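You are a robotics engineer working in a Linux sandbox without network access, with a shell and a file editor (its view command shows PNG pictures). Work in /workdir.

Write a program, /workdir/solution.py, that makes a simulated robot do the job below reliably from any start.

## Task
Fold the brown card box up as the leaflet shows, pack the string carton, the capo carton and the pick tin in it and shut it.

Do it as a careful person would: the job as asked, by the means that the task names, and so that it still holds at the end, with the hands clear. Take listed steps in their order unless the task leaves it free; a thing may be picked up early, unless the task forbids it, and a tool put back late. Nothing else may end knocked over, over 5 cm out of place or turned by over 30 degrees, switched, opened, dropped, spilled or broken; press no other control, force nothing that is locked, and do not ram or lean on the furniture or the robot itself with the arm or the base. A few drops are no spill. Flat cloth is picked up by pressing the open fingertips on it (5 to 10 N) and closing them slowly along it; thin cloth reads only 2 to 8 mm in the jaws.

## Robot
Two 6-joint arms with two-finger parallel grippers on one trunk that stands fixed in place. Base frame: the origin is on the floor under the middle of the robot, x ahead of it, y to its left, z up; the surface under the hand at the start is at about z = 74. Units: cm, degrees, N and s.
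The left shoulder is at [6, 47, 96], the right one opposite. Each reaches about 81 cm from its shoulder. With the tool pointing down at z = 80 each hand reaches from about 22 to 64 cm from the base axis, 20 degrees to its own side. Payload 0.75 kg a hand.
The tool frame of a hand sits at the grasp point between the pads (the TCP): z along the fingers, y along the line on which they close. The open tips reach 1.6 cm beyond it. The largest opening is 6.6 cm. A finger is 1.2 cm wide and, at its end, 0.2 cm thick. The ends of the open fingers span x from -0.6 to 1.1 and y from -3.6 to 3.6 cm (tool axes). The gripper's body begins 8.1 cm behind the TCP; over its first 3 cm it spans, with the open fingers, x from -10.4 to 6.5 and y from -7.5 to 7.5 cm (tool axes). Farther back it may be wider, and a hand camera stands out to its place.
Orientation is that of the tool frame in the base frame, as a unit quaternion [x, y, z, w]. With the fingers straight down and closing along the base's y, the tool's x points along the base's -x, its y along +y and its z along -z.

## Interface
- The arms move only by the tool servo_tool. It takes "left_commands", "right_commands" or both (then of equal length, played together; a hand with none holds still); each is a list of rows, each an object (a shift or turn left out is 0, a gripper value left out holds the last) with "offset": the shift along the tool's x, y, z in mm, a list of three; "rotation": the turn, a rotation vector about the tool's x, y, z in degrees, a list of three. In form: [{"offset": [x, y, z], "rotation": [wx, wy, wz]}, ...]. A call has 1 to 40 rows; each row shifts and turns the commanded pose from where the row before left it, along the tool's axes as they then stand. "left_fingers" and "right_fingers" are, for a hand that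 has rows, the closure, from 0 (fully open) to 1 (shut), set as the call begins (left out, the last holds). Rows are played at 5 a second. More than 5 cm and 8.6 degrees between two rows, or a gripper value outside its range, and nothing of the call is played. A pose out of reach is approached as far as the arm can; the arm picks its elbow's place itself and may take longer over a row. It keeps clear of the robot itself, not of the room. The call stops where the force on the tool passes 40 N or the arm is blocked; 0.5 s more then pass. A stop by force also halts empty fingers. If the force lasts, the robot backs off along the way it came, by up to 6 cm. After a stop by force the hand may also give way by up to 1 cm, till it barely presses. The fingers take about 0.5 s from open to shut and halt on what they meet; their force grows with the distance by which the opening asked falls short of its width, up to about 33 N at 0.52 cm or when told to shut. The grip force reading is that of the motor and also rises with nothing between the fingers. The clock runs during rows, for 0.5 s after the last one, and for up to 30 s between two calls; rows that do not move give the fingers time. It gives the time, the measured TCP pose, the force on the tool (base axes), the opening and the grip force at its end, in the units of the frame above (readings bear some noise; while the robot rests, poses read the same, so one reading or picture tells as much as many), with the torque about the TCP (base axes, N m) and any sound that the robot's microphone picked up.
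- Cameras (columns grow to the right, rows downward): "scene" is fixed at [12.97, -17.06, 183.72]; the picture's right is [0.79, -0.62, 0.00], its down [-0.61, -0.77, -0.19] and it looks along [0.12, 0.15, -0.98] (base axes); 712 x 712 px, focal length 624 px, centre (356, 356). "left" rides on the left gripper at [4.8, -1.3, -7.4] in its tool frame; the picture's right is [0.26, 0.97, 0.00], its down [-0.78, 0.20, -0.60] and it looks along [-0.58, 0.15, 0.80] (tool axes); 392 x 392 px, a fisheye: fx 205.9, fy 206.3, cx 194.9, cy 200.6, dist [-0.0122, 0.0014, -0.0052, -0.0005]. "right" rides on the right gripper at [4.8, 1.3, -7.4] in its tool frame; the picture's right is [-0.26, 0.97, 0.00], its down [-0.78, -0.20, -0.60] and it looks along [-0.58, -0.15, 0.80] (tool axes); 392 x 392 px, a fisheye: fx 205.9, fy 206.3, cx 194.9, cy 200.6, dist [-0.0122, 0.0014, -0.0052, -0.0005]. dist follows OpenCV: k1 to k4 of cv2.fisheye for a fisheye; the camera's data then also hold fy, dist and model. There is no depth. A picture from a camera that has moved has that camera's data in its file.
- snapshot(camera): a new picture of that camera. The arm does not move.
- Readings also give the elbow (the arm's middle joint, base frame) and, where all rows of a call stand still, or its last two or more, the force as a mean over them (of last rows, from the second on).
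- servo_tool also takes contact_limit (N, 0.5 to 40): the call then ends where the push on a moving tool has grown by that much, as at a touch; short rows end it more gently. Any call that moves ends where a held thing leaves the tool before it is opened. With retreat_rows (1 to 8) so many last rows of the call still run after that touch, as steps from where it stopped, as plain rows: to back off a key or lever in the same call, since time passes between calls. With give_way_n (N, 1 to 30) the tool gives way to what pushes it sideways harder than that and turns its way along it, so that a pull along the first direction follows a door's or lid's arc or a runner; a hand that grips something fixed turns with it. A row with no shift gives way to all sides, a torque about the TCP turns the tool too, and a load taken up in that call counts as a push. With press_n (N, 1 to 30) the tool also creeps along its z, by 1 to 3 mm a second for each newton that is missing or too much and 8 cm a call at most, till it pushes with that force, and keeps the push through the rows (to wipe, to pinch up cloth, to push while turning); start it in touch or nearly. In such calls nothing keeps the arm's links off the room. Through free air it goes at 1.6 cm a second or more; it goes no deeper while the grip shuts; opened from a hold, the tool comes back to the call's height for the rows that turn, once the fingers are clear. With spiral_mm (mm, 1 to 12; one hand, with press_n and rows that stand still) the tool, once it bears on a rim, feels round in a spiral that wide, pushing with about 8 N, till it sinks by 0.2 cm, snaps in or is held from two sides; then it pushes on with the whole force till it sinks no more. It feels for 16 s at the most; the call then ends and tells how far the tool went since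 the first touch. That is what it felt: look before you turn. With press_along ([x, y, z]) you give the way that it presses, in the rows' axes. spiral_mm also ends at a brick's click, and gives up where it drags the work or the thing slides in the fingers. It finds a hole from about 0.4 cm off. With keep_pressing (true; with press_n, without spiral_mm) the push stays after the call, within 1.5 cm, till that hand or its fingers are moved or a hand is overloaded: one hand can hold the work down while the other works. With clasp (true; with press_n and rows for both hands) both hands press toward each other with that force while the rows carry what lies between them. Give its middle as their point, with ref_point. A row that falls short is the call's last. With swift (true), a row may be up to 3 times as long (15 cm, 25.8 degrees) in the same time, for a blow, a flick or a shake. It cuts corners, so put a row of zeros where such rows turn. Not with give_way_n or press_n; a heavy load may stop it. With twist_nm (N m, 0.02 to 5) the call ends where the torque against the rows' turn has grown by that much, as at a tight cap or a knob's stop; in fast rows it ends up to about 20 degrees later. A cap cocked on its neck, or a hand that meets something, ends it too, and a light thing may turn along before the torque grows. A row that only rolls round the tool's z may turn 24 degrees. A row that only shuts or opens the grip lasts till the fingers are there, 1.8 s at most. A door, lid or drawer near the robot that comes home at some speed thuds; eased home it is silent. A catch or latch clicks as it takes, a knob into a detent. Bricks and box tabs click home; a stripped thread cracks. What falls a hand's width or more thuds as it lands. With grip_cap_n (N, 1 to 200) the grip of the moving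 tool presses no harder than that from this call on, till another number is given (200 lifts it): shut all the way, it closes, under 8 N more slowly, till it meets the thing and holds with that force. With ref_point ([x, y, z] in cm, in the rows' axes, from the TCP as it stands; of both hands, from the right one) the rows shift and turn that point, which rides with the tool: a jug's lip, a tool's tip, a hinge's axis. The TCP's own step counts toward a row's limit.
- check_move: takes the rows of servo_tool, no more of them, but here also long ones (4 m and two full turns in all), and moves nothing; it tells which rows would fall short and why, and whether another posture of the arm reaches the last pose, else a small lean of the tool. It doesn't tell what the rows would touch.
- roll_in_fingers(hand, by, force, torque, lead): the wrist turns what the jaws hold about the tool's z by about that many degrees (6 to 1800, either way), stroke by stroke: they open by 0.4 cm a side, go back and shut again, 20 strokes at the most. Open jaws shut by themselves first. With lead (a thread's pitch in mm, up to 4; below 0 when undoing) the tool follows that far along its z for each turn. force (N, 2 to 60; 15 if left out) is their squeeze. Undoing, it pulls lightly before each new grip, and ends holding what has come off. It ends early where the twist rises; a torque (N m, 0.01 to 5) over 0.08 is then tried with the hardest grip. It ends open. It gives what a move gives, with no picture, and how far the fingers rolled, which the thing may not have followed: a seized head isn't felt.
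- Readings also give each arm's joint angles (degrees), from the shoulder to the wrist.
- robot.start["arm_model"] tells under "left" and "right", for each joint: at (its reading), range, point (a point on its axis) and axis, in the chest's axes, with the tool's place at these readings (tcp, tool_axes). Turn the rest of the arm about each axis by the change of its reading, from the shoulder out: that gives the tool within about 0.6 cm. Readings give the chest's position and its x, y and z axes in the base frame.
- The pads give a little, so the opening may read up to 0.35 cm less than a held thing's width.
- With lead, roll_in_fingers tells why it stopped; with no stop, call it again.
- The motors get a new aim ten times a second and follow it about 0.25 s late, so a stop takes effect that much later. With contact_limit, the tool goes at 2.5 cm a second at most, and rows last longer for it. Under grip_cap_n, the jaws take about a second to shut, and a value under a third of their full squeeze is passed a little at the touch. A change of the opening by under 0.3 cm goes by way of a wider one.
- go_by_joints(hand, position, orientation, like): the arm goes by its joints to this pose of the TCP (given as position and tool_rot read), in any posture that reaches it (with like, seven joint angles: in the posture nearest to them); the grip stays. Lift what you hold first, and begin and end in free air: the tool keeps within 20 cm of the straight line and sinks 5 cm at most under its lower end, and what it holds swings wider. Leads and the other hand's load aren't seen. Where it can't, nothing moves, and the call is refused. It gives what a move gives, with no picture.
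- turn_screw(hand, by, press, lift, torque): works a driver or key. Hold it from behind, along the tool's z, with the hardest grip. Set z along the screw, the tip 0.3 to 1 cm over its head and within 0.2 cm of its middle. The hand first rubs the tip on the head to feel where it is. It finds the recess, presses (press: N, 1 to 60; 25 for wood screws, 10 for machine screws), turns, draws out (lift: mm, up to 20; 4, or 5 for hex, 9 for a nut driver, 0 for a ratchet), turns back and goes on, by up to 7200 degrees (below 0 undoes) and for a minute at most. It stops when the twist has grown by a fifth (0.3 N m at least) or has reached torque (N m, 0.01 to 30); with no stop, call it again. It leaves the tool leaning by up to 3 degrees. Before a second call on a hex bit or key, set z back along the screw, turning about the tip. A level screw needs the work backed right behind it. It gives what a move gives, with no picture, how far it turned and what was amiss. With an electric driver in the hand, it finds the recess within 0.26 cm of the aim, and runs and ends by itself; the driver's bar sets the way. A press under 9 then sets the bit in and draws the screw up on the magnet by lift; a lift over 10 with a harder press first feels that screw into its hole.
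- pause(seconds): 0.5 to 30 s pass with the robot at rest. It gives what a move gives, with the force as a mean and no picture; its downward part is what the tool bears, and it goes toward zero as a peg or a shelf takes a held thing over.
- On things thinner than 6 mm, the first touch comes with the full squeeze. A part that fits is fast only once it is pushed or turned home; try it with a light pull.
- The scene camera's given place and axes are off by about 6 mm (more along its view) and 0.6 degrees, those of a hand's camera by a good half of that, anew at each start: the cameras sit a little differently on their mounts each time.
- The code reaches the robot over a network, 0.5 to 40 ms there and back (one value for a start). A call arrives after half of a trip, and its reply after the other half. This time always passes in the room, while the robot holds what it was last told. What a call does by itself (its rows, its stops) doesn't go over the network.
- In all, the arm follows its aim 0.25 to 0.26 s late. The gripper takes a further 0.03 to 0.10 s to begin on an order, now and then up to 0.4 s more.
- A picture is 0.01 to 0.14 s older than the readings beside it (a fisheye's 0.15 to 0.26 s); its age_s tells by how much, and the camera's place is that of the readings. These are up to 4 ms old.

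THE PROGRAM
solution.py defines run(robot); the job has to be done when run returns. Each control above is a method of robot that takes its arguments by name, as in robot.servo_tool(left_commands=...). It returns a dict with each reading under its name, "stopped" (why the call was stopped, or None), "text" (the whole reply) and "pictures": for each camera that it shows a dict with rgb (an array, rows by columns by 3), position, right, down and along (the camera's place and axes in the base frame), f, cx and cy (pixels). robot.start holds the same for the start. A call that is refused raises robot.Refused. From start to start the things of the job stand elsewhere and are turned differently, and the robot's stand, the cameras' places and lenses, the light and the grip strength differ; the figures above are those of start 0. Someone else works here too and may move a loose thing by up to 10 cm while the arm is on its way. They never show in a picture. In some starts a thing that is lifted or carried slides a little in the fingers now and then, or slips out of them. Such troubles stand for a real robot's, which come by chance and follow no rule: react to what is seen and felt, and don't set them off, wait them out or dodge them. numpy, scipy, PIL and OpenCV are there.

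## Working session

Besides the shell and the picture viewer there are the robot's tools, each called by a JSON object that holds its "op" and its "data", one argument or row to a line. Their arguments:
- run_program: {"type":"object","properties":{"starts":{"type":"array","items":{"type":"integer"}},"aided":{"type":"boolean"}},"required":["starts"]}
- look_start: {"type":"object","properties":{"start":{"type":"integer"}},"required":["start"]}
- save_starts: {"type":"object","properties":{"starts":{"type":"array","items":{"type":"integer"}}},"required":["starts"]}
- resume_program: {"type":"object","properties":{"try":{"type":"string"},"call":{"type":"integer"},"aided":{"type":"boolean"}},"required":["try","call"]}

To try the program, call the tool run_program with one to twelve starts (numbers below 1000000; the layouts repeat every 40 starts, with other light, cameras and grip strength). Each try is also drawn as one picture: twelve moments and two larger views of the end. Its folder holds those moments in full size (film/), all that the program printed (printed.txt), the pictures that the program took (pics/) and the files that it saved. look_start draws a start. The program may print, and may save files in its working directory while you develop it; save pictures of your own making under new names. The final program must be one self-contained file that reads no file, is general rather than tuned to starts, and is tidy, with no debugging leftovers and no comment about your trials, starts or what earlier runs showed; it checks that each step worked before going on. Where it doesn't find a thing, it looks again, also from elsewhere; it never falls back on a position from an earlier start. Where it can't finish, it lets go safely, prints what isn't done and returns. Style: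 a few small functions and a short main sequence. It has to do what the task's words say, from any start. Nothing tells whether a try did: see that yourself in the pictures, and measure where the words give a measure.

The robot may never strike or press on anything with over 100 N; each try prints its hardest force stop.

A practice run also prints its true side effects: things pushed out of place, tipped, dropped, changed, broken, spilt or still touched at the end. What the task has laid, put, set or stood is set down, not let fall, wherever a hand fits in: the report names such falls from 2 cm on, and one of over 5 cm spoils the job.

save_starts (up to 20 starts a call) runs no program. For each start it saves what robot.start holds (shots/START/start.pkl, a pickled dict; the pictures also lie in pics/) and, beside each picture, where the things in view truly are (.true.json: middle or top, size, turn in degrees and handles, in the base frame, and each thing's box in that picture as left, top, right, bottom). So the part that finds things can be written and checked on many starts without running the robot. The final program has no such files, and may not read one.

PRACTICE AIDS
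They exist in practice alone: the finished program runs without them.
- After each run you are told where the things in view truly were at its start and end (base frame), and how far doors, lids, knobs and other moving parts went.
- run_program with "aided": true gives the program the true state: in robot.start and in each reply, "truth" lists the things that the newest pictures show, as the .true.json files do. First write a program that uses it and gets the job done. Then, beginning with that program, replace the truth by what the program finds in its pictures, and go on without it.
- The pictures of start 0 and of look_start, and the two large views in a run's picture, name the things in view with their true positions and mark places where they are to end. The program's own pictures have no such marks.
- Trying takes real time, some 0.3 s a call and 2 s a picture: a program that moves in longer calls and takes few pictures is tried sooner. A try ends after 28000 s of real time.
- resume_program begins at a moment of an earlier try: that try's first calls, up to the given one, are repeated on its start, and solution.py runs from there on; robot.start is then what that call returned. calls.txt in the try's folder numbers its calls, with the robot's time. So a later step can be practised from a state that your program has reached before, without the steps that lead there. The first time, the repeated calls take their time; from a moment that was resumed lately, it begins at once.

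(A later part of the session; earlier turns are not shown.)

```bash
cd /workdir && ls && wc -l *.py
```

```text
L
acts.py
acts2.py
build.py
cal.py
cal21.pkl
dev.py
e10.py
e11.py
e12.py
e13.py
e14.py
e15.py
e16.py
e9.py
kin.py
model.py
old
pics
rig.py
runs
see.py
sheet.py
shots
solution.py
start0
t4.py
t5.py
t6.py
t7.py
v
vt.py
   88 acts.py
   39 acts2.py
    7 build.py
   77 cal.py
   44 dev.py
   20 e10.py
   23 e11.py
   30 e12.py
    7 e13.py
    7 e14.py
   18 e15.py
   16 e16.py
   10 e9.py
  110 kin.py
   62 model.py
  131 rig.py
   87 see.py
   18 sheet.py
  658 solution.py
   52 t4.py
   32 t5.py
   16 t6.py
   18 t7.py
   22 vt.py
 1592 total
```

```bash
cd /workdir && cat kin.py model.py rig.py
```

```text
import numpy as np
from scipy.optimize import least_squares
from scipy.spatial.transform import Rotation as Rot

SIGN = {"left": 1.0, "right": -1.0}


def rx(a):
    c, s = np.cos(np.radians(a)), np.sin(np.radians(a))
    return np.array([[1, 0, 0], [0, c, -s], [0, s, c]])


def ry(a):
    c, s = np.cos(np.radians(a)), np.sin(np.radians(a))
    return np.array([[c, 0, s], [0, 1, 0], [-s, 0, c]])


def rz(a):
    c, s = np.cos(np.radians(a)), np.sin(np.radians(a))
    return np.array([[c, -s, 0], [s, c, 0], [0, 0, 1]])


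def frame(R=np.eye(3), p=(0, 0, 0)):
    T = np.eye(4)
    T[:3, :3], T[:3, 3] = R, p
    return T


def unit(v):
    v = np.asarray(v, float)
    return v / np.linalg.norm(v)


def rotvec(R):
    return Rot.from_matrix(R).as_rotvec(degrees=True)


def turn(v):
    return Rot.from_rotvec(v, degrees=True).as_matrix()


def nudge(v):
    return frame(turn(v[:3]), v[3:])


def forward(side, q):
    s = SIGN[side]
    base = rz(-s * q[0])
    R = base @ ry(q[1] + q[2]) @ rz(-s * q[3]) @ ry(q[4]) @ rz(-s * q[5])
    wrist = base @ (ry(q[1]) @ [6, 0, 30] + ry(q[1] + q[2]) @ [0, 0, 30])
    return frame(R, np.array([6, 47 * s, 96]) + wrist + 20 * R[:, 2])


def inverse(side, T):
    s = SIGN[side]
    w = T[:3, 3] - 20 * T[:3, 2] - [6, 47 * s, 96]
    az = np.degrees(np.arctan2(w[1], w[0]))
    d, upper = np.linalg.norm(w), np.hypot(6, 30)
    a = np.degrees(np.arccos(np.clip((upper ** 2 + d * d - 900) / (2 * upper * d), -1, 1)))
    b = np.degrees(np.arccos(np.clip((900 + d * d - upper ** 2) / (60 * d), -1, 1)))
    lean = np.degrees(np.arctan2(np.hypot(w[0], w[1]), w[2]))
    q2 = lean - a - np.degrees(np.arctan2(6, 30))
    M = (rz(az) @ ry(lean + b)).T @ T[:3, :3]
    return np.array([-s * az, q2, lean + b - q2, -s * np.degrees(np.arctan2(M[1, 2], M[0, 2])),
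                     np.degrees(np.arccos(np.clip(M[2, 2], -1, 1))), -s * np.degrees(np.arctan2(M[2, 1], -M[2, 0]))])


def jacobian(side, q):
    T = forward(side, q)
    J = np.zeros((6, 6))
    for j in range(6):
        U = forward(side, q + 0.01 * np.eye(6)[j])
        J[:3, j] = (U[:3, 3] - T[:3, 3]) / 0.01
        J[3:, j] = rotvec(U[:3, :3] @ T[:3, :3].T) / 0.01
    return J


def read_pose(r, side):
    return frame(Rot.from_quat(r[side + "_tool_rot"]).as_matrix(), r[side + "_position"])


def read_joints(r, side):
    return np.delete(r[side + "_joint angles"], 2)


def tool(z, x):
    z = unit(z)
    y = unit(np.cross(z, x))
    return np.column_stack([np.cross(y, z), y, z])


def lean_and_yaw(side, T):
    """The tool's attitude as a tilt from upright and a turn about the vertical, within the wrist's range."""
    axis = np.cross([0, 0, -1], T[:3, 2])
    tilt = axis / (np.linalg.norm(axis) + 1e-12) * np.degrees(np.arccos(np.clip(-T[2, 2], -1, 1)))
    x = turn(-tilt) @ T[:3, 0]
    return np.array([*tilt[:2], SIGN[side] * ((SIGN[side] * np.degrees(np.arctan2(x[1], x[0])) + 35) % 360 - 35)])


def between(side, A, B, u):
    a = (1 - u) * lean_and_yaw(side, A) + u * lean_and_yaw(side, B)
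    return frame(turn([*a[:2], 0]) @ rz(a[2]) @ rx(180), (1 - u) * A[:3, 3] + u * B[:3, 3])


def gap(A, B):
    return np.linalg.norm(A[:3, 3] - B[:3, 3]), np.linalg.norm(rotvec(A[:3, :3].T @ B[:3, :3]))


def row(A, B):
    return {"offset": list(10 * A[:3, :3].T @ (B[:3, 3] - A[:3, 3])), "rotation": list(rotvec(A[:3, :3].T @ B[:3, :3]))}
import cv2

CARD = 0.28


def mirrored(points):
    return [(x, y) for x, y in points] + [(-x, y) for x, y in points[::-1]]


def blank_panels():
    """name: (parent, point on the hinge, hinge axis, outline), in the flat blank's frame."""
    P = {"base": (None, (0, 0), (1, 0), mirrored([(9.65, -8.65), (9.65, 8.65)])),
         "front": ("base", (0, -8.65), (-1, 0), mirrored([(9.78, -13.97), (9.78, -8.65)])),
         "top": ("front", (0, -13.97), (-1, 0), mirrored([(9.38, -14.62), (9.38, -13.97)])),
         "inner": ("top", (0, -14.62), (-1, 0), mirrored([(9.1, -19.87), (9.38, -14.62)])),
         "back": ("base", (0, 8.65), (1, 0), mirrored([(9.78, 8.65), (9.78, 13.96)])),
         "lid": ("back", (0, 13.96), (1, 0), mirrored([(9.2, 13.96), (9.2, 30.26)])),
         "flap": ("lid", (0, 30.26), (1, 0), mirrored([(8.8, 30.26), (7.6, 34.75)]))}
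    for s, tag in ((1, "+"), (-1, "-")):
        P["side" + tag] = ("base", (9.65 * s, 0), (0, -s), [(9.65 * s, -8.31), (15 * s, -8.31), (15 * s, 8.31), (9.65 * s, 8.31)])
        for e, end in ((-1, "fear"), (1, "bear")):
            ear = [(10.02, 8.31), (14.82, 8.31), (14.82, 12.35), (13.85, 14.3), (10.02, 14.3)]
            P[end + tag] = ("side" + tag, (0, 8.31 * e), (e, 0), [(x * s, y * e) for x, y in ear])
        wing = [(9.2, 14.6), (10.8, 15.3), (12.05, 16.55), (13.05, 18.1), (13.78, 19.7), (13.78, 27.8), (9.2, 29.65)]
        P["wing" + tag] = ("lid", (9.2 * s, 0), (0, -s), [(x * s, y) for x, y in wing])
    return P


PANELS = blank_panels()


def apply(T, p):
    return np.asarray(p, float) @ T[:3, :3].T + T[:3, 3]


def panel_frames(angles):
    F = {}
    for name, (parent, point, axis, _) in PANELS.items():
        R, c = turn(angles.get(name, 0.0) * np.array([*axis, 0.0])), np.array([*point, 0.0])
        F[name] = (F[parent] if parent else np.eye(4)) @ frame(R, c - R @ c)
    return F


def camera_pose(cam):
    R = np.column_stack([cam["right"], cam["down"], cam["along"]])
    return frame(Rot.from_matrix(R).as_matrix(), cam["position"])


def pixels(cam, p):
    x, y, z = np.moveaxis(p, -1, 0)
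    if cam.get("model") == "fisheye":
        r = np.hypot(x, y) + 1e-9
        t, k = np.minimum(np.arctan2(r, z), 1.4), cam["dist"]
        g = t * (1 + k[0] * t ** 2 + k[1] * t ** 4 + k[2] * t ** 6 + k[3] * t ** 8) / r
        return np.stack([cam["cx"] + cam["f"] * g * x, cam["cy"] + cam["fy"] * g * y], -1)
    z = np.maximum(z, 1.0)
    return np.stack([cam["cx"] + cam["f"] * x / z, cam["cy"] + cam["f"] * y / z], -1)


def sample(image, uv):
    uv = np.asarray(uv, np.float32)
    return cv2.remap(image, uv[..., 0], uv[..., 1], cv2.INTER_LINEAR)


TABLE = 74.0
TIP = np.array([0.5, 0.0, 1.6])
JAW = 3.3
UP = np.array([0.0, 0.0, 1.0])
SAG = np.array([0, 0.13, 0.27, 0, 0, 0])
DRAG = np.array([0.22, 0.18, 0.3, 0.15, 0.17, 0.25])
DRAG_PER_LOAD = np.array([0, 0.075, 0.045, 0, 0, 0])
GIVE = np.array([0.75, 0.26, 0.22, 1.0, 0.42, 1.3])


def cs(a):
    return np.cos(np.radians(a)), np.sin(np.radians(a))


def shifted(T, v):
    return frame(T[:3, :3], T[:3, 3] + v)


def hand(B, point, facing, lean=(0, 0), finger=(0, 0)):
    """The pose that puts the fingertips' middle, or the tip that is `finger` off it, at a point of the frame B."""
    M = B[:3, :3] @ turn([-lean[1], lean[0], 0])
    R = tool(-M[:, 2], M @ [*facing, 0])
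    return frame(R, apply(B, point) - M @ [*finger, 0] - R @ TIP)


def load(side, q):
    upper, fore = (ry(q[1]) @ [6, 0, 30])[0], 30 * np.sin(np.radians(q[1] + q[2]))
    outer = 6.4 * (rz(SIGN[side] * q[0]) @ forward(side, q)[:3, 2])[0] + 1.15 * fore
    return np.array([0, outer + 2 * upper, outer, 0, 0, 0]) / 10


class Arm:
    """Turns true poses and wanted pushes into rows, allowing for the joints' offsets, sag, friction and give."""

    def __init__(self, side, reading):
        self.side, self.offset, self.shift = side, np.zeros(6), np.zeros(3)
        self.mount = self.drawn_mount = np.linalg.inv(read_pose(reading, side)) @ camera_pose(reading["pictures"][side])
        self.read(reading)
        self.restart()

    def read(self, reading):
        self.joints = inverse(self.side, read_pose(reading, self.side))
        self.force = np.array(reading[self.side + "_wrist_force"])
        self.width = reading[self.side + "_gripper_width"]

    @property
    def pose(self):
        return self.true_pose(self.joints)

    def true_pose(self, q):
        return shifted(forward(self.side, q + self.offset), self.shift)

    def joints_for(self, T):
        return inverse(self.side, shifted(T, -self.shift)) - self.offset

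    def restart(self):
        self.way, self.trim, self.push = np.zeros(6), np.zeros(6), np.zeros(3)
        self.command = forward(self.side, self.joints - SAG * load(self.side, self.joints))
        self.stay()

    def stay(self):
        self.aim, self.goal = self.pose, self.joints

    def step(self, aim, push):
        q = self.joints_for(aim)
        self.way = np.clip(self.way + (q - self.goal) / 0.1, -1, 1)
        weight, J = load(self.side, q), jacobian(self.side, q)
        torque = 0.573 * J[:3].T @ push + J[3:].T @ np.cross(aim[:3, :3] @ TIP, push) / 100
        lead = (DRAG + DRAG_PER_LOAD * np.abs(weight)) * self.way - SAG * weight + GIVE * torque + self.trim
        before, self.command = self.command, forward(self.side, q + lead)
        self.aim, self.goal, self.push = aim, q, push
        return row(before, self.command)


class Rig:
    def __init__(self, robot):
        self.robot, self.reading = robot, robot.start
        self.arms = {side: Arm(side, robot.start) for side in SIGN}

    def snapshot(self, camera):
        return self.robot.snapshot(camera=camera)["pictures"][camera]

    def take(self, reading):
        self.reading = reading
        for arm in self.arms.values():
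            arm.read(reading)

    def play(self, rows, **options):
        for i in range(0, len(next(iter(rows.values()))), 40):
            self.take(self.robot.servo_tool(**{arm.side + "_commands": r[i:i + 40] for arm, r in rows.items()}, **options))
            if self.reading["stopped"] or "out of reach" in self.reading["text"]:
                for arm in rows:
                    arm.restart()
                return False
        return True

    def move(self, paths, pace=3.0, wait=0, grip=None, **options):
        """paths: for each arm a list of poses or (pose, push) pairs, played in step. pace: cm a row."""
        paths = {arm: [w if isinstance(w, tuple) else (w, np.zeros(3)) for w in path] for arm, path in paths.items()}
        rows = {arm: [] for arm in paths}
        for i in range(max(map(len, paths.values()))):
            legs = {arm: (arm.aim, arm.push, *path[min(i, len(path) - 1)]) for arm, path in paths.items()}
            n = max(int(1 + max(gap(A, B)[0] / pace, np.linalg.norm(G - F) / 4,
                                np.linalg.norm(lean_and_yaw(arm.side, A) - lean_and_yaw(arm.side, B)) / min(6.5, 5 * pace)))
                    for arm, (A, F, B, G) in legs.items())
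            for arm, (A, F, B, G) in legs.items():
                rows[arm] += [arm.step(between(arm.side, A, B, j / n), F + (G - F) * j / n) for j in range(1, n + 1)]
        for arm in rows:
            rows[arm] += [{}] * wait
        options.update({arm.side + "_fingers": closure for arm, closure in (grip or {}).items()})
        return self.play(rows, **options)

    def swing(self, arm, aim):
        """Go by the joints; the robot's commanded pose is then known exactly."""
        q = arm.joints_for(aim)
        command = forward(arm.side, q - SAG * load(arm.side, q))
        self.take(self.robot.go_by_joints(hand=arm.side, position=list(command[:3, 3]),
                                          orientation=list(Rot.from_matrix(command[:3, :3]).as_quat())))
        arm.restart()
        arm.command, arm.aim, arm.goal = command, aim, q

    def settle(self, arm, within=0.12):
        for _ in range(3):
            far, turned = gap(arm.pose, arm.aim)
            if far < within and turned < 5 * within:
                break
            arm.trim += np.clip(0.8 * (arm.goal - arm.joints), -1, 1)
            arm.goal = arm.joints
            self.play({arm: [arm.step(arm.aim, arm.push), {}]})
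```

```bash
cd /workdir && cat acts.py acts2.py dev.py e15.py build.py L
```

```text
def closure(width):
    return float(np.clip(1 - width / (2 * JAW), 0, 1))


def tips(T, width=2 * JAW):
    return apply(T, [TIP + [0, e * width / 2, 0] for e in (1, -1)])


def travel(rig, goals, height=8, grip=None):
    def over(T):
        return shifted(T, max(0, TABLE + height - tips(T)[:, 2].min()) * UP)
    rig.move({arm: [over(arm.aim), over(T), T] for arm, T in goals.items()}, grip=grip)


def press(rig, goals, force):
    rig.move({arm: [(T, -3 * UP)] for arm, T in goals.items()}, pace=0.4, wait=1)
    for arm in goals:
        arm.stay()
    rig.move({arm: [(arm.aim, -force * UP)] for arm in goals})


def rise(rig, *arms, by=2):
    for arm in arms:
        arm.stay()
    rig.move({arm: [shifted(arm.aim, by * UP)] for arm in arms}, pace=1)


def hold(rig, arm, B, spot, lean=25, force=18):
    """Pins the card to the table with shut fingertips, the hand leaning to its own side."""
    T = hand(B, (*spot, CARD / 2), (1, 0), (0, lean))
    travel(rig, {arm: shifted(T, UP)}, grip={arm: 1})
    press(rig, {arm: T}, force)


def crease(B, point, out):
    """A frame on a crease: x points out along the flat panel, z up."""
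    return B @ frame(rz(np.degrees(np.arctan2(out[1], out[0]))), [*point, 0])


def stance(arm, H, u, h, roll=0, finger=0, tilt=0):
    """The jaws across the crease H, with the point `finger` out from their middle at (u, h)."""
    way = np.sign(H[:2, 1] @ [-1, SIGN[arm.side]])
    return hand(H, (u, 0, h), (0, way), (-roll, way * tilt), (finger, 0))


def prise(rig, arm, H, length, inset, lean, squeeze, roll):
    """Pinches a panel between its rim and a fingertip pressed behind its crease, and rolls it up about that tip."""
    out, T = H[:3, 0], stance(arm, H, -inset, CARD / 2, -lean, -JAW)
    rig.move({arm: [shifted(T, 0.8 * UP)]}, pace=1.5, grip={arm: 0})
    rig.settle(arm)
    press(rig, {arm: T}, 12)
    rig.move({arm: [(arm.aim, arm.push)]}, wait=4, grip={arm: closure(4.4)}, grip_cap_n=squeeze)
    rig.show(f'shut w{arm.width}',arm)
    arm.stay()
    half, push = arm.width / 2, -20 * UP - 5 * out
    u, _, h = apply(np.linalg.inv(H) @ arm.pose, TIP) - half * np.array([1, 0, -cs(lean)[1]])
    rig.move({arm: [(arm.aim, push)] + [(stance(arm, H, u, h, a, -half), push) for a in np.linspace(0, roll, 6)]}, pace=0.8, wait=18)
    rig.show(f'rolled w{arm.width}',arm)
    held, half = rig.reading[arm.side + "_finger_force"] > 2, arm.width / 2
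    rig.move({arm: [(arm.aim, -5 * UP)]}, grip={arm: closure(arm.width + 0.5)}, grip_cap_n=200)
    rig.move({arm: [stance(arm, H, u, h + 1, roll, -half)]}, pace=1)
    rig.move({arm: [stance(arm, H, length - 5.9, h + 1.2, a, -JAW) for a in (roll / 2, 0)]}, pace=1.5, grip={arm: 0})
    rig.show(f'rest {held}',arm)
    return held


def fold_over(rig, arm, H, length, angle, seconds, tilt=25, stiff=0.04):
    """Pushes a raised panel round its crease with the outer finger and holds it there till the card has set."""
    def at(a, back=0):
        c, s = cs(a)
        r = length - 1.1
        u, h = (length * c + 0.14 * s - 0.25 * c, max(0.6, length * s - 1.1 - 0.3 * c)) if a < 90 else (r * c + 0.14 * s, r * s - 0.14 * c)
        return stance(arm, H, u + back, h, 0, JAW, tilt), (back == 0) * stiff * a * H[:3, :3] @ [-s, 0, c]
    rig.move({arm: [at(0, 0.8), at(0)]}, pace=0.8, grip={arm: 0})
    for aa in ((15,25,35,45),(60,75,90),(105,120,135,angle)):
        rig.move({arm: [at(a) for a in aa]}, pace=0.7);rig.show(f'fold {aa[-1]}',arm)
    rig.settle(arm);rig.show('settled',arm)
    rig.move({arm: [(arm.aim, arm.push)]}, wait=int(5 * seconds));rig.show('held',arm)
    rig.move({arm: [at(a, 0.01) for a in (135, 120, 105, 90)] + [at(90, 1.5), shifted(at(90, 1.5)[0], 3 * UP)]}, pace=1.5)


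def lift_panel(rig, arm, H, length):
    travel(rig, {arm: stance(arm, H, length - 2.9, 2)}, grip={arm: 0})
    prise(rig, arm, H, length, 6.2 - length, 2.5, 13, 19)
    prise(rig, arm, H, length, 6.3 - length, 0, 7, 34)
    rig.move({arm: [stance(arm, H, length + 0.8, 1.5, 0, JAW, 25)]})

def ear_grip(B, name, angle, side=86, r=4.3, h=3.2):
    s, e = (1 if name[-1] == "+" else -1), (1 if name[0] == "b" else -1)
    F = B @ panel_frames({"side" + name[-1]: side, name: angle})[name]
    way = np.sign(s * B[0, 0])
    R = tool(F[:3, :3] @ [-s, 0, 0], F[:3, :3] @ [0, e * way, 0])
    return frame(R, apply(F, (s * (9.65 + h), e * (8.31 + r), 0)) - R @ TIP)
def fold_ear(rig,arm,B,name,angle=150,seconds=6):
    travel(rig,{arm:ear_grip(B,name,0)},grip={arm:0});rig.settle(arm);rig.show('at',arm)
    rig.move({arm:[arm.aim]},grip={arm:1},grip_cap_n=20,wait=4);rig.show(f'gripped {arm.width}',arm)
    for aa in ((15,30,45),(60,75,90),(105,120,135,angle)):
        rig.move({arm:[ear_grip(B,name,a) for a in aa]},pace=1.5);rig.show(f'ear {aa[-1]} w{arm.width}',arm)
    rig.move({arm:[arm.aim]},wait=int(seconds*5));rig.show('held',arm)
    rig.move({arm:[ear_grip(B,name,a) for a in (135,120,105,90)]},pace=1.5)
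    rig.move({arm:[arm.aim,arm.aim,shifted(arm.aim,4*UP)]},grip={arm:closure(2.5)},grip_cap_n=200);rig.show('let go',arm)
def drag(g,arm,d,force=10):
    d=np.array([*d,0.]);T=arm.aim
    g.move({arm:[(T,-force*UP),(shifted(T,d),-force*UP+unit(d)*0.4*force)]},pace=0.5);arm.stay();g.move({arm:[(arm.aim,-force*UP)]});g.snap();g.show('dragged',arm)

def close_front(rig,arm,B):
    H=crease(B,(0,-8.65),(0,-1))
    def at(u,h,lean,finger=0,push=(0,0)): return stance(arm,H,u,h,-lean,finger),H[:3,:3]@[push[0],0,push[1]]
    def go(tag,P,w=None,**k):
        ok=rig.move({arm:P},grip=None if w is None else {arm:closure(w)},**{'pace':0.8,**k});rig.show(f'{tag} w{arm.width}',arm)
    go('ready',[at(13,3,20),at(13,0.6,45)],0,pace=2)
    go('under',[at(10.4,0.6,45)])
    for r,a in ((9.8,12),(9.4,28),(9.0,45),(8.7,65)): go(f'arc {a}',[at(r*cs(a)[0],r*cs(a)[1],45,0,(-2*cs(a)[1],2*cs(a)[0]))])
    go('lean',[at(3.7,7.9,60,0,(-2,0))])
    for w in (2.5,5): go('open',[at(3.7,7.9,60,-w/2,(-2,0))],w,pace=2)
    go('push',[at(3,4.1,60,2.5,(-3,0))])
    go('push',[at(0.1,4.2,60,2.5,(-6,0))],wait=25)
    rig.snap()
    for l,h in ((45,4.2),(30,4.1),(18,3.8),(10,3.2)): go(f'roll {l}',[at(0.1,h,l,2.5,(-4,-3))])
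    for w,h in ((4,2.0),(3,1.2),(2,1.0)): go(f'down {h}',[at(0.1,h,10,w/2,(-2,-2))],w)
    rig.snap()
    rise(rig,rig.R);travel(rig,{rig.R:rest(rig.R)})
    go('upright',[at(0.1,1.2,0,1)])
    go('shut',[at(0.1,1.2,0,0.45)],0,wait=10)
    go('open',[at(0.1,1.2,0,0.45),at(0.1,1.2,0,0.45),at(0.1,9,0,0.45)],3,pace=2)

import pickle
np.set_printoptions(precision=2,suppress=True,linewidth=200)
def log(*a):
    with open('log.txt','a') as f: print(*a,file=f)
OFF={'left':np.array([0.5,-0.86,1.07,-0.57,-1.91,-0.53]),'right':np.array([0.65,0.19,-0.08,-1.05,-1.04,3.29])}
SHORT={'right side':'side+','left side':'side-','right front ear':'fear+','left front ear':'fear-','right back ear':'bear+','left back ear':'bear-','front wall':'front','wall top':'top','inner wall':'inner','back wall':'back','lid':'lid','lid flap':'flap','right lid wing':'wing+','left lid wing':'wing-'}
class Dev(Rig):
    def __init__(s,robot,state=None):
        if state: robot.start['pictures']={k:dict(position=[0,0,0],right=[1,0,0],down=[0,1,0],along=[0,0,1]) for k in SIGN}
        Rig.__init__(s,robot);s.n=0;s.ang={};s.things={};s.last={};s.note(robot.start)
        for k,a in s.arms.items():
            if state: a.__dict__.update(state[k])
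        if state: s.n=state['n'];s.ang={**state['ang'],**s.ang}
        s.L,s.R=s.arms['left'],s.arms['right']
    def take(s,r):
        Rig.take(s,r);s.n+=1;s.note(r)
        for l in r['text'].split('\n'):
            if any(w in l for w in ('stopped','reach','sound','hear','click','clear','left the')): log('  !',s.n,l[:170])
        for k,a in s.arms.items():
            q=read_joints(r,k)
            if (abs(q[4])<14 or abs(q[3])>125) and s.last.get(k)!=round(q[4]): log('  ! wrist',k,q);s.last[k]=round(q[4])
    def note(s,r):
        for t in r.get('truth',[]):
            n=t['name'][15:];s.things[t['name']]=t
            if n in SHORT: s.ang[SHORT[n]]=t['now']
            if t['name']=='brown card box': s.B=frame(rz(t['yaw']),[*t['centre'][:2],74.14]);s.box=(t['centre'],t['yaw'],t['tilt'])
        try:
            d=np.array(s.things['brown card box front wall']['pivot'])-s.things['brown card box back wall']['pivot'];y=np.degrees(np.arctan2(d[1],d[0]))+90
            if abs((y-s.box[1]+180)%360-180)<0.9: s.B[:3,:3]=rz(y)
        except KeyError: pass
    def show(s,tag,*arms):
        o=f'{s.n} {tag}: '
        for a in arms:
            T=np.linalg.inv(s.B)@a.pose
            tips=[apply(T,TIP+[0,e*a.width/2,0]) for e in ((1,-1) if a.width>1 else (0,))]
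            o+=f"{a.side[0]} {' '.join(map(str,tips))} e{s.B[:3,:3].T@(a.pose[:3,3]-a.aim[:3,3])} F{(s.B[:3,:3].T@a.force).round().astype(int)} "
        d={k:round(v) for k,v in s.ang.items() if abs(v-s.last.get(k,0))>1};s.last.update({k:s.ang[k] for k in d})
        b=(*s.box[0][:2],s.box[1],s.box[2] or '');log(o.replace('  ',' ').replace('[ ','['),*(b if b!=s.last.get('b') else ()),d or '');s.last['b']=b
    def snapshot(s,c): return s.snap(c)
    def snap(s,c='scene'):
        r=s.robot.snapshot(camera=c);s.n+=1;s.note(r);return r['pictures'][c]
    def mark(s,name):
        pickle.dump({'n':s.n,'ang':s.ang,**{k:a.__dict__ for k,a in s.arms.items()}},open(name+'.pkl','wb'));log('MARK',name,s.n,{k:round(v) for k,v in s.ang.items() if abs(v)>1})
def run(robot):
    g=Dev(robot,STATE);L,R=g.L,g.R;g.snap();g.show('start',L,R)
    drag(g,R,(2,-4))
    rise(g,R);travel(g,{R:own(R,33,24,86)})
    hold(g,L,g.B,(0,-17),lean=-12,force=12);g.snap()
    fold_ear(g,R,g.B,'bear-',154);g.snap()
    fold_ear(g,R,g.B,'bear+',154);g.snap()
    rise(g,L);travel(g,{R:own(R,33,24,86)})
    g.mark('ears')
    H=crease(g.B,(0,-14.62),(0,-1))
    travel(g, {L: stance(L, H, 2.3, 2)}, grip={L: 0})
    prise(g, L, H, 5.25, 0.95, 2.5, 13, 19)
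    prise(g, L, H, 5.25, 1.05, 0, 7, 38)
    g.move({L:[stance(L,H,6,3,-20)]});g.snap()
    hold(g,R,g.B,(0,4.5),lean=28);g.snap()
    g.mark('lifted')
    close_front(g,L,g.B);g.snap()
    g.mark('front')
import sys,glob,pickle
# build.py exp.py [run mark]
s=''.join(open(f).read() for f in ('kin.py','model.py','rig.py','see.py','cal.py','dev.py','acts.py','acts2.py',sys.argv[1]))
st='None'
if len(sys.argv)>2:
    d=glob.glob(f'runs/{sys.argv[2]}*')[0];b=open(f'{d}/{sys.argv[3]}.pkl','rb').read();st=f'pickle.loads({b!r})';print(d,'call',pickle.loads(b)['n'])
open('solution.py','w').write(s+f'\nSTATE={st}\n')
#!/bin/bash
cat $(ls -d runs/* | tail -1)/log.txt | cut -c1-220
```

```bash
cd /workdir && cat see.py cal.py e16.py; ls runs | tail -5; ls runs/031*; cat vt.py sheet.py
```

```text
def outline_points(step=0.5):
    """Points and outward normals along the flat blank's rim."""
    shapes = [np.float32(panel[3]) for panel in PANELS.values()]
    points, normals = [], []
    for shape in shapes:
        for a, b in zip(shape, np.roll(shape, -1, 0)):
            n = unit([b[1] - a[1], a[0] - b[0]])
            n *= np.sign(n @ (a - shape.mean(0)))
            count = int(np.linalg.norm(b - a) / step)
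            for p in a + np.outer((np.arange(count) + 0.5) / max(count, 1), b - a):
                if all(cv2.pointPolygonTest(s, tuple(map(float, p + 0.6 * n)), False) < 0 for s in shapes):
                    points.append([*p, 0]), normals.append([*n, 0])
    return np.array(points), np.array(normals)


RIM, RIM_NORMALS = outline_points()


def brownness(cam):
    rgb = cv2.GaussianBlur(cam["rgb"].astype(np.float32), (0, 0), 0.7)
    return rgb[..., 0] - rgb[..., 2] + 0.25 * rgb[..., 0]


def in_picture(cam, uv):
    size = cam["rgb"].shape[0]
    inside = (uv > 3).all(-1) & (uv < size - 4).all(-1)
    return inside & (np.linalg.norm(uv - size / 2, axis=-1) < 0.53 * size) if cam.get("model") else inside


def table_map(cam, C, image, cell, z=TABLE):
    """The image as seen from above, rows along x and columns along y, and where it is known."""
    x, y = np.meshgrid(np.arange(0, 80, cell), np.arange(-70, 70, cell), indexing="ij")
    p = apply(np.linalg.inv(C), np.stack([x, y, np.full_like(x, z)], -1))
    uv = pixels(cam, p)
    return sample(image, uv), in_picture(cam, uv) & (p[..., 2] > 0.2 * np.linalg.norm(p, axis=-1))


def blank_guesses(cam, C, cell=0.5):
    """The two best places of the flat blank's shape on the table, half a turn apart."""
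    top, known = table_map(cam, C, brownness(cam), cell)
    top = cv2.GaussianBlur(top, (0, 0), 0.7 / cell)
    known = cv2.erode(np.uint8(known), np.ones((7, 7)))
    slope = np.stack(np.gradient(top, cell), -1)
    slope *= (known / (np.linalg.norm(slope, axis=-1) + 8))[..., None]
    half, found = int(40 / cell), []
    for yaw in range(0, 360, 3):
        kernel = np.zeros((2 * half + 1, 2 * half + 1, 2), np.float32)
        at = np.round(RIM @ rz(yaw).T / cell).astype(int) + half
        np.add.at(kernel, (at[:, 0], at[:, 1]), -(RIM_NORMALS @ rz(yaw).T)[:, :2])
        score = sum(cv2.filter2D(np.float32(slope[..., k]), -1, kernel[..., k], borderType=cv2.BORDER_CONSTANT) for k in (0, 1))
        i, j = np.unravel_index(score.argmax(), score.shape)
        found.append((score.max() / len(RIM), yaw, i * cell, j * cell - 70))
    best = max(found)
    other = max(f for f in found if abs((f[1] - best[1]) % 360 - 180) < 20)
    return [frame(rz(yaw), [x, y, TABLE + CARD / 2]) for _, yaw, x, y in (best, other)]


def find_edges(cam, image, X, points, normals, reach):
    """For each rim point, the strongest step down in the image across the rim, within reach pixels."""
    uv = pixels(cam, apply(X, points))
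    along = pixels(cam, apply(X, points + 0.05 * np.cross(UP, normals))) - uv
    across = along[:, ::-1] * [1, -1] / np.linalg.norm(along, axis=1)[:, None]
    across *= np.sign(np.sum(across * (pixels(cam, apply(X, points + 0.05 * normals)) - uv), 1))[:, None]
    steps = np.arange(-reach, reach + 0.1, 0.25)
    profile = sample(image, uv[:, None] + across[:, None] * steps[None, :, None])
    drop = profile[:, :-8] - profile[:, 8:]
    edge = uv + across * steps[4:-4][drop.argmax(1)][:, None]
    ok = (drop.max(1) > 15) & in_picture(cam, uv) & in_picture(cam, edge)
    return points[ok], edge[ok], across[ok]


def misfit(cam, X, points, edge, across):
    return np.sum((pixels(cam, apply(X, points)) - edge) * across, 1)


def fit_blank(cam, X, reaches=(20, 12, 6, 4, 3)):
    """Refines the flat blank's pose X in the camera's frame; gives the pose and the edges that agree with it."""
    image = brownness(cam)
    for reach in reaches:
        facing = np.sum((np.linalg.inv(X)[:3, 3] - RIM) * RIM_NORMALS, 1) > 0
        edges = find_edges(cam, image, X, RIM + np.outer(0.5 - facing, CARD * UP), RIM_NORMALS, reach)
        fit = least_squares(lambda v: np.r_[misfit(cam, nudge(v) @ X, *edges), v[:3] / 10, v[3:]],
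                            np.zeros(6), loss="cauchy", f_scale=reach / 6)
        X = nudge(fit.x) @ X
    return X, [e[np.abs(fit.fun[:-6]) < 0.8] for e in edges]


class Unfinished(Exception):
    pass


def lying(x, y, yaw):
    return frame(rz(yaw), [x, y, TABLE + CARD / 2])


def place(B):
    return np.array([*B[:2, 3], np.degrees(np.arctan2(B[1, 0], B[0, 0]))])


def spot_blank(cam, C):
    return max((fit_blank(cam, np.linalg.inv(C) @ B, (20, 12, 6, 4, 3) if cam.get("model") else (8, 5, 3))
                for B in blank_guesses(cam, C)), key=lambda fit: len(fit[1][0]))


def own(arm, x, y, z, facing=180, lean=(0, 0)):
    """A pose given for the left arm, mirrored for the right."""
    return hand(frame(np.diag([1, SIGN[arm.side], 1])), (x, y, z), cs(facing), lean)


def rest(arm):
    return own(arm, 30, 27, 98)


def solve_arms(B, views, touches, trust=1.0):
    """Fits each arm's joint offsets, shoulder and camera mount, and the blank's place, to views of it and touches on it."""
    def errors(v):
        out = [(v[:3] - place(B)) / trust]
        for arm, w in zip(views, v[3:].reshape(-1, 15)):
            arm.offset, arm.shift, arm.mount = w[:6], w[6:9], arm.drawn_mount @ nudge(w[9:])
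            out += [misfit(cam, np.linalg.inv(arm.true_pose(q) @ arm.mount) @ lying(*v[:3]), *edges) / 4 for q, cam, edges in views[arm]]
            out += [[(apply(arm.true_pose(q), TIP)[2] - TABLE - CARD) / 0.04 for q in touches[arm]], w / np.repeat([2.5, 2.5, 0.3, 0.5, 0.5], 3)]
        return np.concatenate(out)
    best = least_squares(errors, np.r_[place(B), np.zeros(15 * len(views))]).x
    errors(best)
    for arm in views:
        arm.aim = arm.true_pose(arm.goal)
    return lying(*best[:3])


VIEWS = [(31, 12, 92, 180, (0, 0)), (36, 24, 86, 110, (0, 0)), (38, 12, 88, 70, (0, 25)), (42, 12, 90, 10, (10, 0)),
         (36, -2, 90, 100, (0, 25)), (36, -4, 90, 250, (0, 10)), (38, 8, 88, 200, (0, -22)), (32, 4, 86, 170, (-15, 15))]


def calibrate(rig, B):
    views, touches, first = {arm: [] for arm in rig.arms.values()}, {arm: [] for arm in rig.arms.values()}, B
    for arm in views:
        rig.swing(arm, rest(arm))
    for arm in views:
        for view in VIEWS:
            rig.move({arm: [own(arm, *view)]}, pace=4.5, wait=2)
            cam = rig.snapshot(arm.side)
            X, edges = fit_blank(cam, np.linalg.inv(arm.pose @ arm.mount) @ B)
            if len(edges[0]) < 100:
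                X, edges = max((X, edges), spot_blank(cam, arm.pose @ arm.mount), key=lambda fit: len(fit[1][0]))
            if len(edges[0]) >= 100:
                views[arm].append((arm.joints, cam, edges))
                B = solve_arms(first, views, touches)
        rig.move({arm: [rest(arm)]}, pace=4.5)
    for arm in views:
        for spot in ((0,0),(5,-6),(-4,12)):
            T = hand(B, (*spot, 0.14), B[:2, :2].T @ (-1, 0), B[:2, :2].T @ (0, 10 * SIGN[arm.side]))
            if apply(T,TIP)[0]<28 or np.hypot(T[0,3]-6,T[1,3]-47*SIGN[arm.side])>62: continue
            rig.move({arm: [shifted(T, 6 * UP), shifted(T, 1.5 * UP)]}, grip={arm: 1})
            rig.move({arm: [(shifted(T, -0.1 * UP), -3 * UP)]}, pace=0.5, wait=1)
            log('touch', apply(arm.pose, TIP), arm.force)
            touches[arm].append(arm.joints)
            rig.move({arm: [shifted(T, 6 * UP)]})
        rig.move({arm: [rest(arm)]}, pace=4.5, grip={arm: 0})
    return solve_arms(first, views, touches, TRUST)


TRUST = 1.0
def run(robot):
    g=Dev(robot,STATE);L,R=g.L,g.R
    first=True
    for arm in (R,L):
      for y in (2,-4,15):
        for facing,lean,h in ((90,(0,0),0.2),(90,(0,0),3.2),(90,(0,25),0.6),(180,(0,0),0.2),(180,(0,25),0.2),(280,(0,0),3.2),(10,(0,0),3.2)):
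            P=[own(arm,x,y,74.14+h,facing,lean) for x in np.arange(32,15,-1.)]
            P=[between(arm.side,arm.aim,P[0],.5)]+P
            P=[forward(arm.side,arm.joints_for(T)) for T in P]
            rows=[row(A,B) for A,B in zip([arm.command]+P,P)]
            r=robot.check_move(**{arm.side+'_commands':rows})
            import re
            t=r['text']
            if first: log(t[:600]);first=False
            m=re.search(r'rows? (\d+)',t)
            log(arm.side,y,facing,lean,h,'first bad x',34-int(m.group(1)) if m else None,t[m.end():m.end()+70].replace('\n',' ') if m else '')
027_start32
028_start32
029_start32
030_start32
031_start32
calls.txt
ears.pkl
film
film.png
front.pkl
lifted.pkl
log.txt
pics
printed.txt
solution.py
import json,pickle,numpy as np,cv2
def truth(s):
    T={}
    for c in ['scene','left','right']:
        d=json.load(open(f'shots/{s}/pics/000_{c}.true.json'))
        for t in d['things']: T[t['name']]=t
    return T
def start(s): return pickle.load(open(f'shots/{s}/start.pkl','rb'))
def project(cam,P):
    d=np.asarray(P,float)-np.asarray(cam['position'])
    x=d@np.asarray(cam['right']);y=d@np.asarray(cam['down']);z=d@np.asarray(cam['along'])
    if cam.get('model')=='fisheye':
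        r=np.hypot(x,y)+1e-9;th=np.arctan2(r,z);k=cam['dist']
        td=th*(1+k[0]*th**2+k[1]*th**4+k[2]*th**6+k[3]*th**8)
        return np.stack([cam['cx']+cam['f']*td*x/r,cam['cy']+cam['fy']*td*y/r],-1)
    return np.stack([cam['cx']+cam['f']*x/z,cam['cy']+cam['f']*y/z],-1)
def ortho(cam,c,yaw,w,h,res,z=74.3):
    a=np.radians(yaw);u,v=np.meshgrid(np.arange(-w/2,w/2,res),np.arange(-h/2,h/2,res))
    # picture right = box +y ; picture down = box +x
    X=c[0]+v*np.cos(a)-u*np.sin(a);Y=c[1]+v*np.sin(a)+u*np.cos(a)
    p=project(cam,np.stack([X,Y,np.full_like(X,z)],-1)).astype(np.float32)
    return cv2.remap(cam['rgb'],p[...,0],p[...,1],cv2.INTER_CUBIC)
import sys,glob,cv2,numpy as np,os
# usage: sheet.py [run] pattern cols crop(x0,y0,x1,y1 or -) scale
run,pat,cols,crop,sc=sys.argv[1:6]
if run=='-': run=sorted(glob.glob('runs/*'))[-1]
else: run=glob.glob(f'runs/{run}*')[0]
fs=[f for f in sorted(glob.glob(f'{run}/{pat}.png')) if '/000_' not in f]
if len(sys.argv)>6: fs=eval('fs'+sys.argv[6])
ims=[]
for f in fs:
    im=cv2.imread(f)
    if crop!='-' and im.shape[0]>400: x0,y0,x1,y1=map(int,crop.split(','));im=im[y0:y1,x0:x1]
    im=cv2.resize(im,None,fx=float(sc),fy=float(sc),interpolation=cv2.INTER_AREA if float(sc)<1 else cv2.INTER_CUBIC)
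    if ims and im.shape!=ims[0].shape:
        k=min(ims[0].shape[0]/im.shape[0],ims[0].shape[1]/im.shape[1]);t=cv2.resize(im,None,fx=k,fy=k)[:ims[0].shape[0],:ims[0].shape[1]];im=np.zeros_like(ims[0]);im[:t.shape[0],:t.shape[1]]=t
    cv2.putText(im,os.path.basename(f)[:-4],(4,16),0,0.55,(0,255,255),2);ims.append(im)
c=int(cols)
while len(ims)%c: ims.append(np.zeros_like(ims[0]))
cv2.imwrite('v/a.png',np.vstack([np.hstack(ims[i:i+c]) for i in range(0,len(ims),c)]))
```

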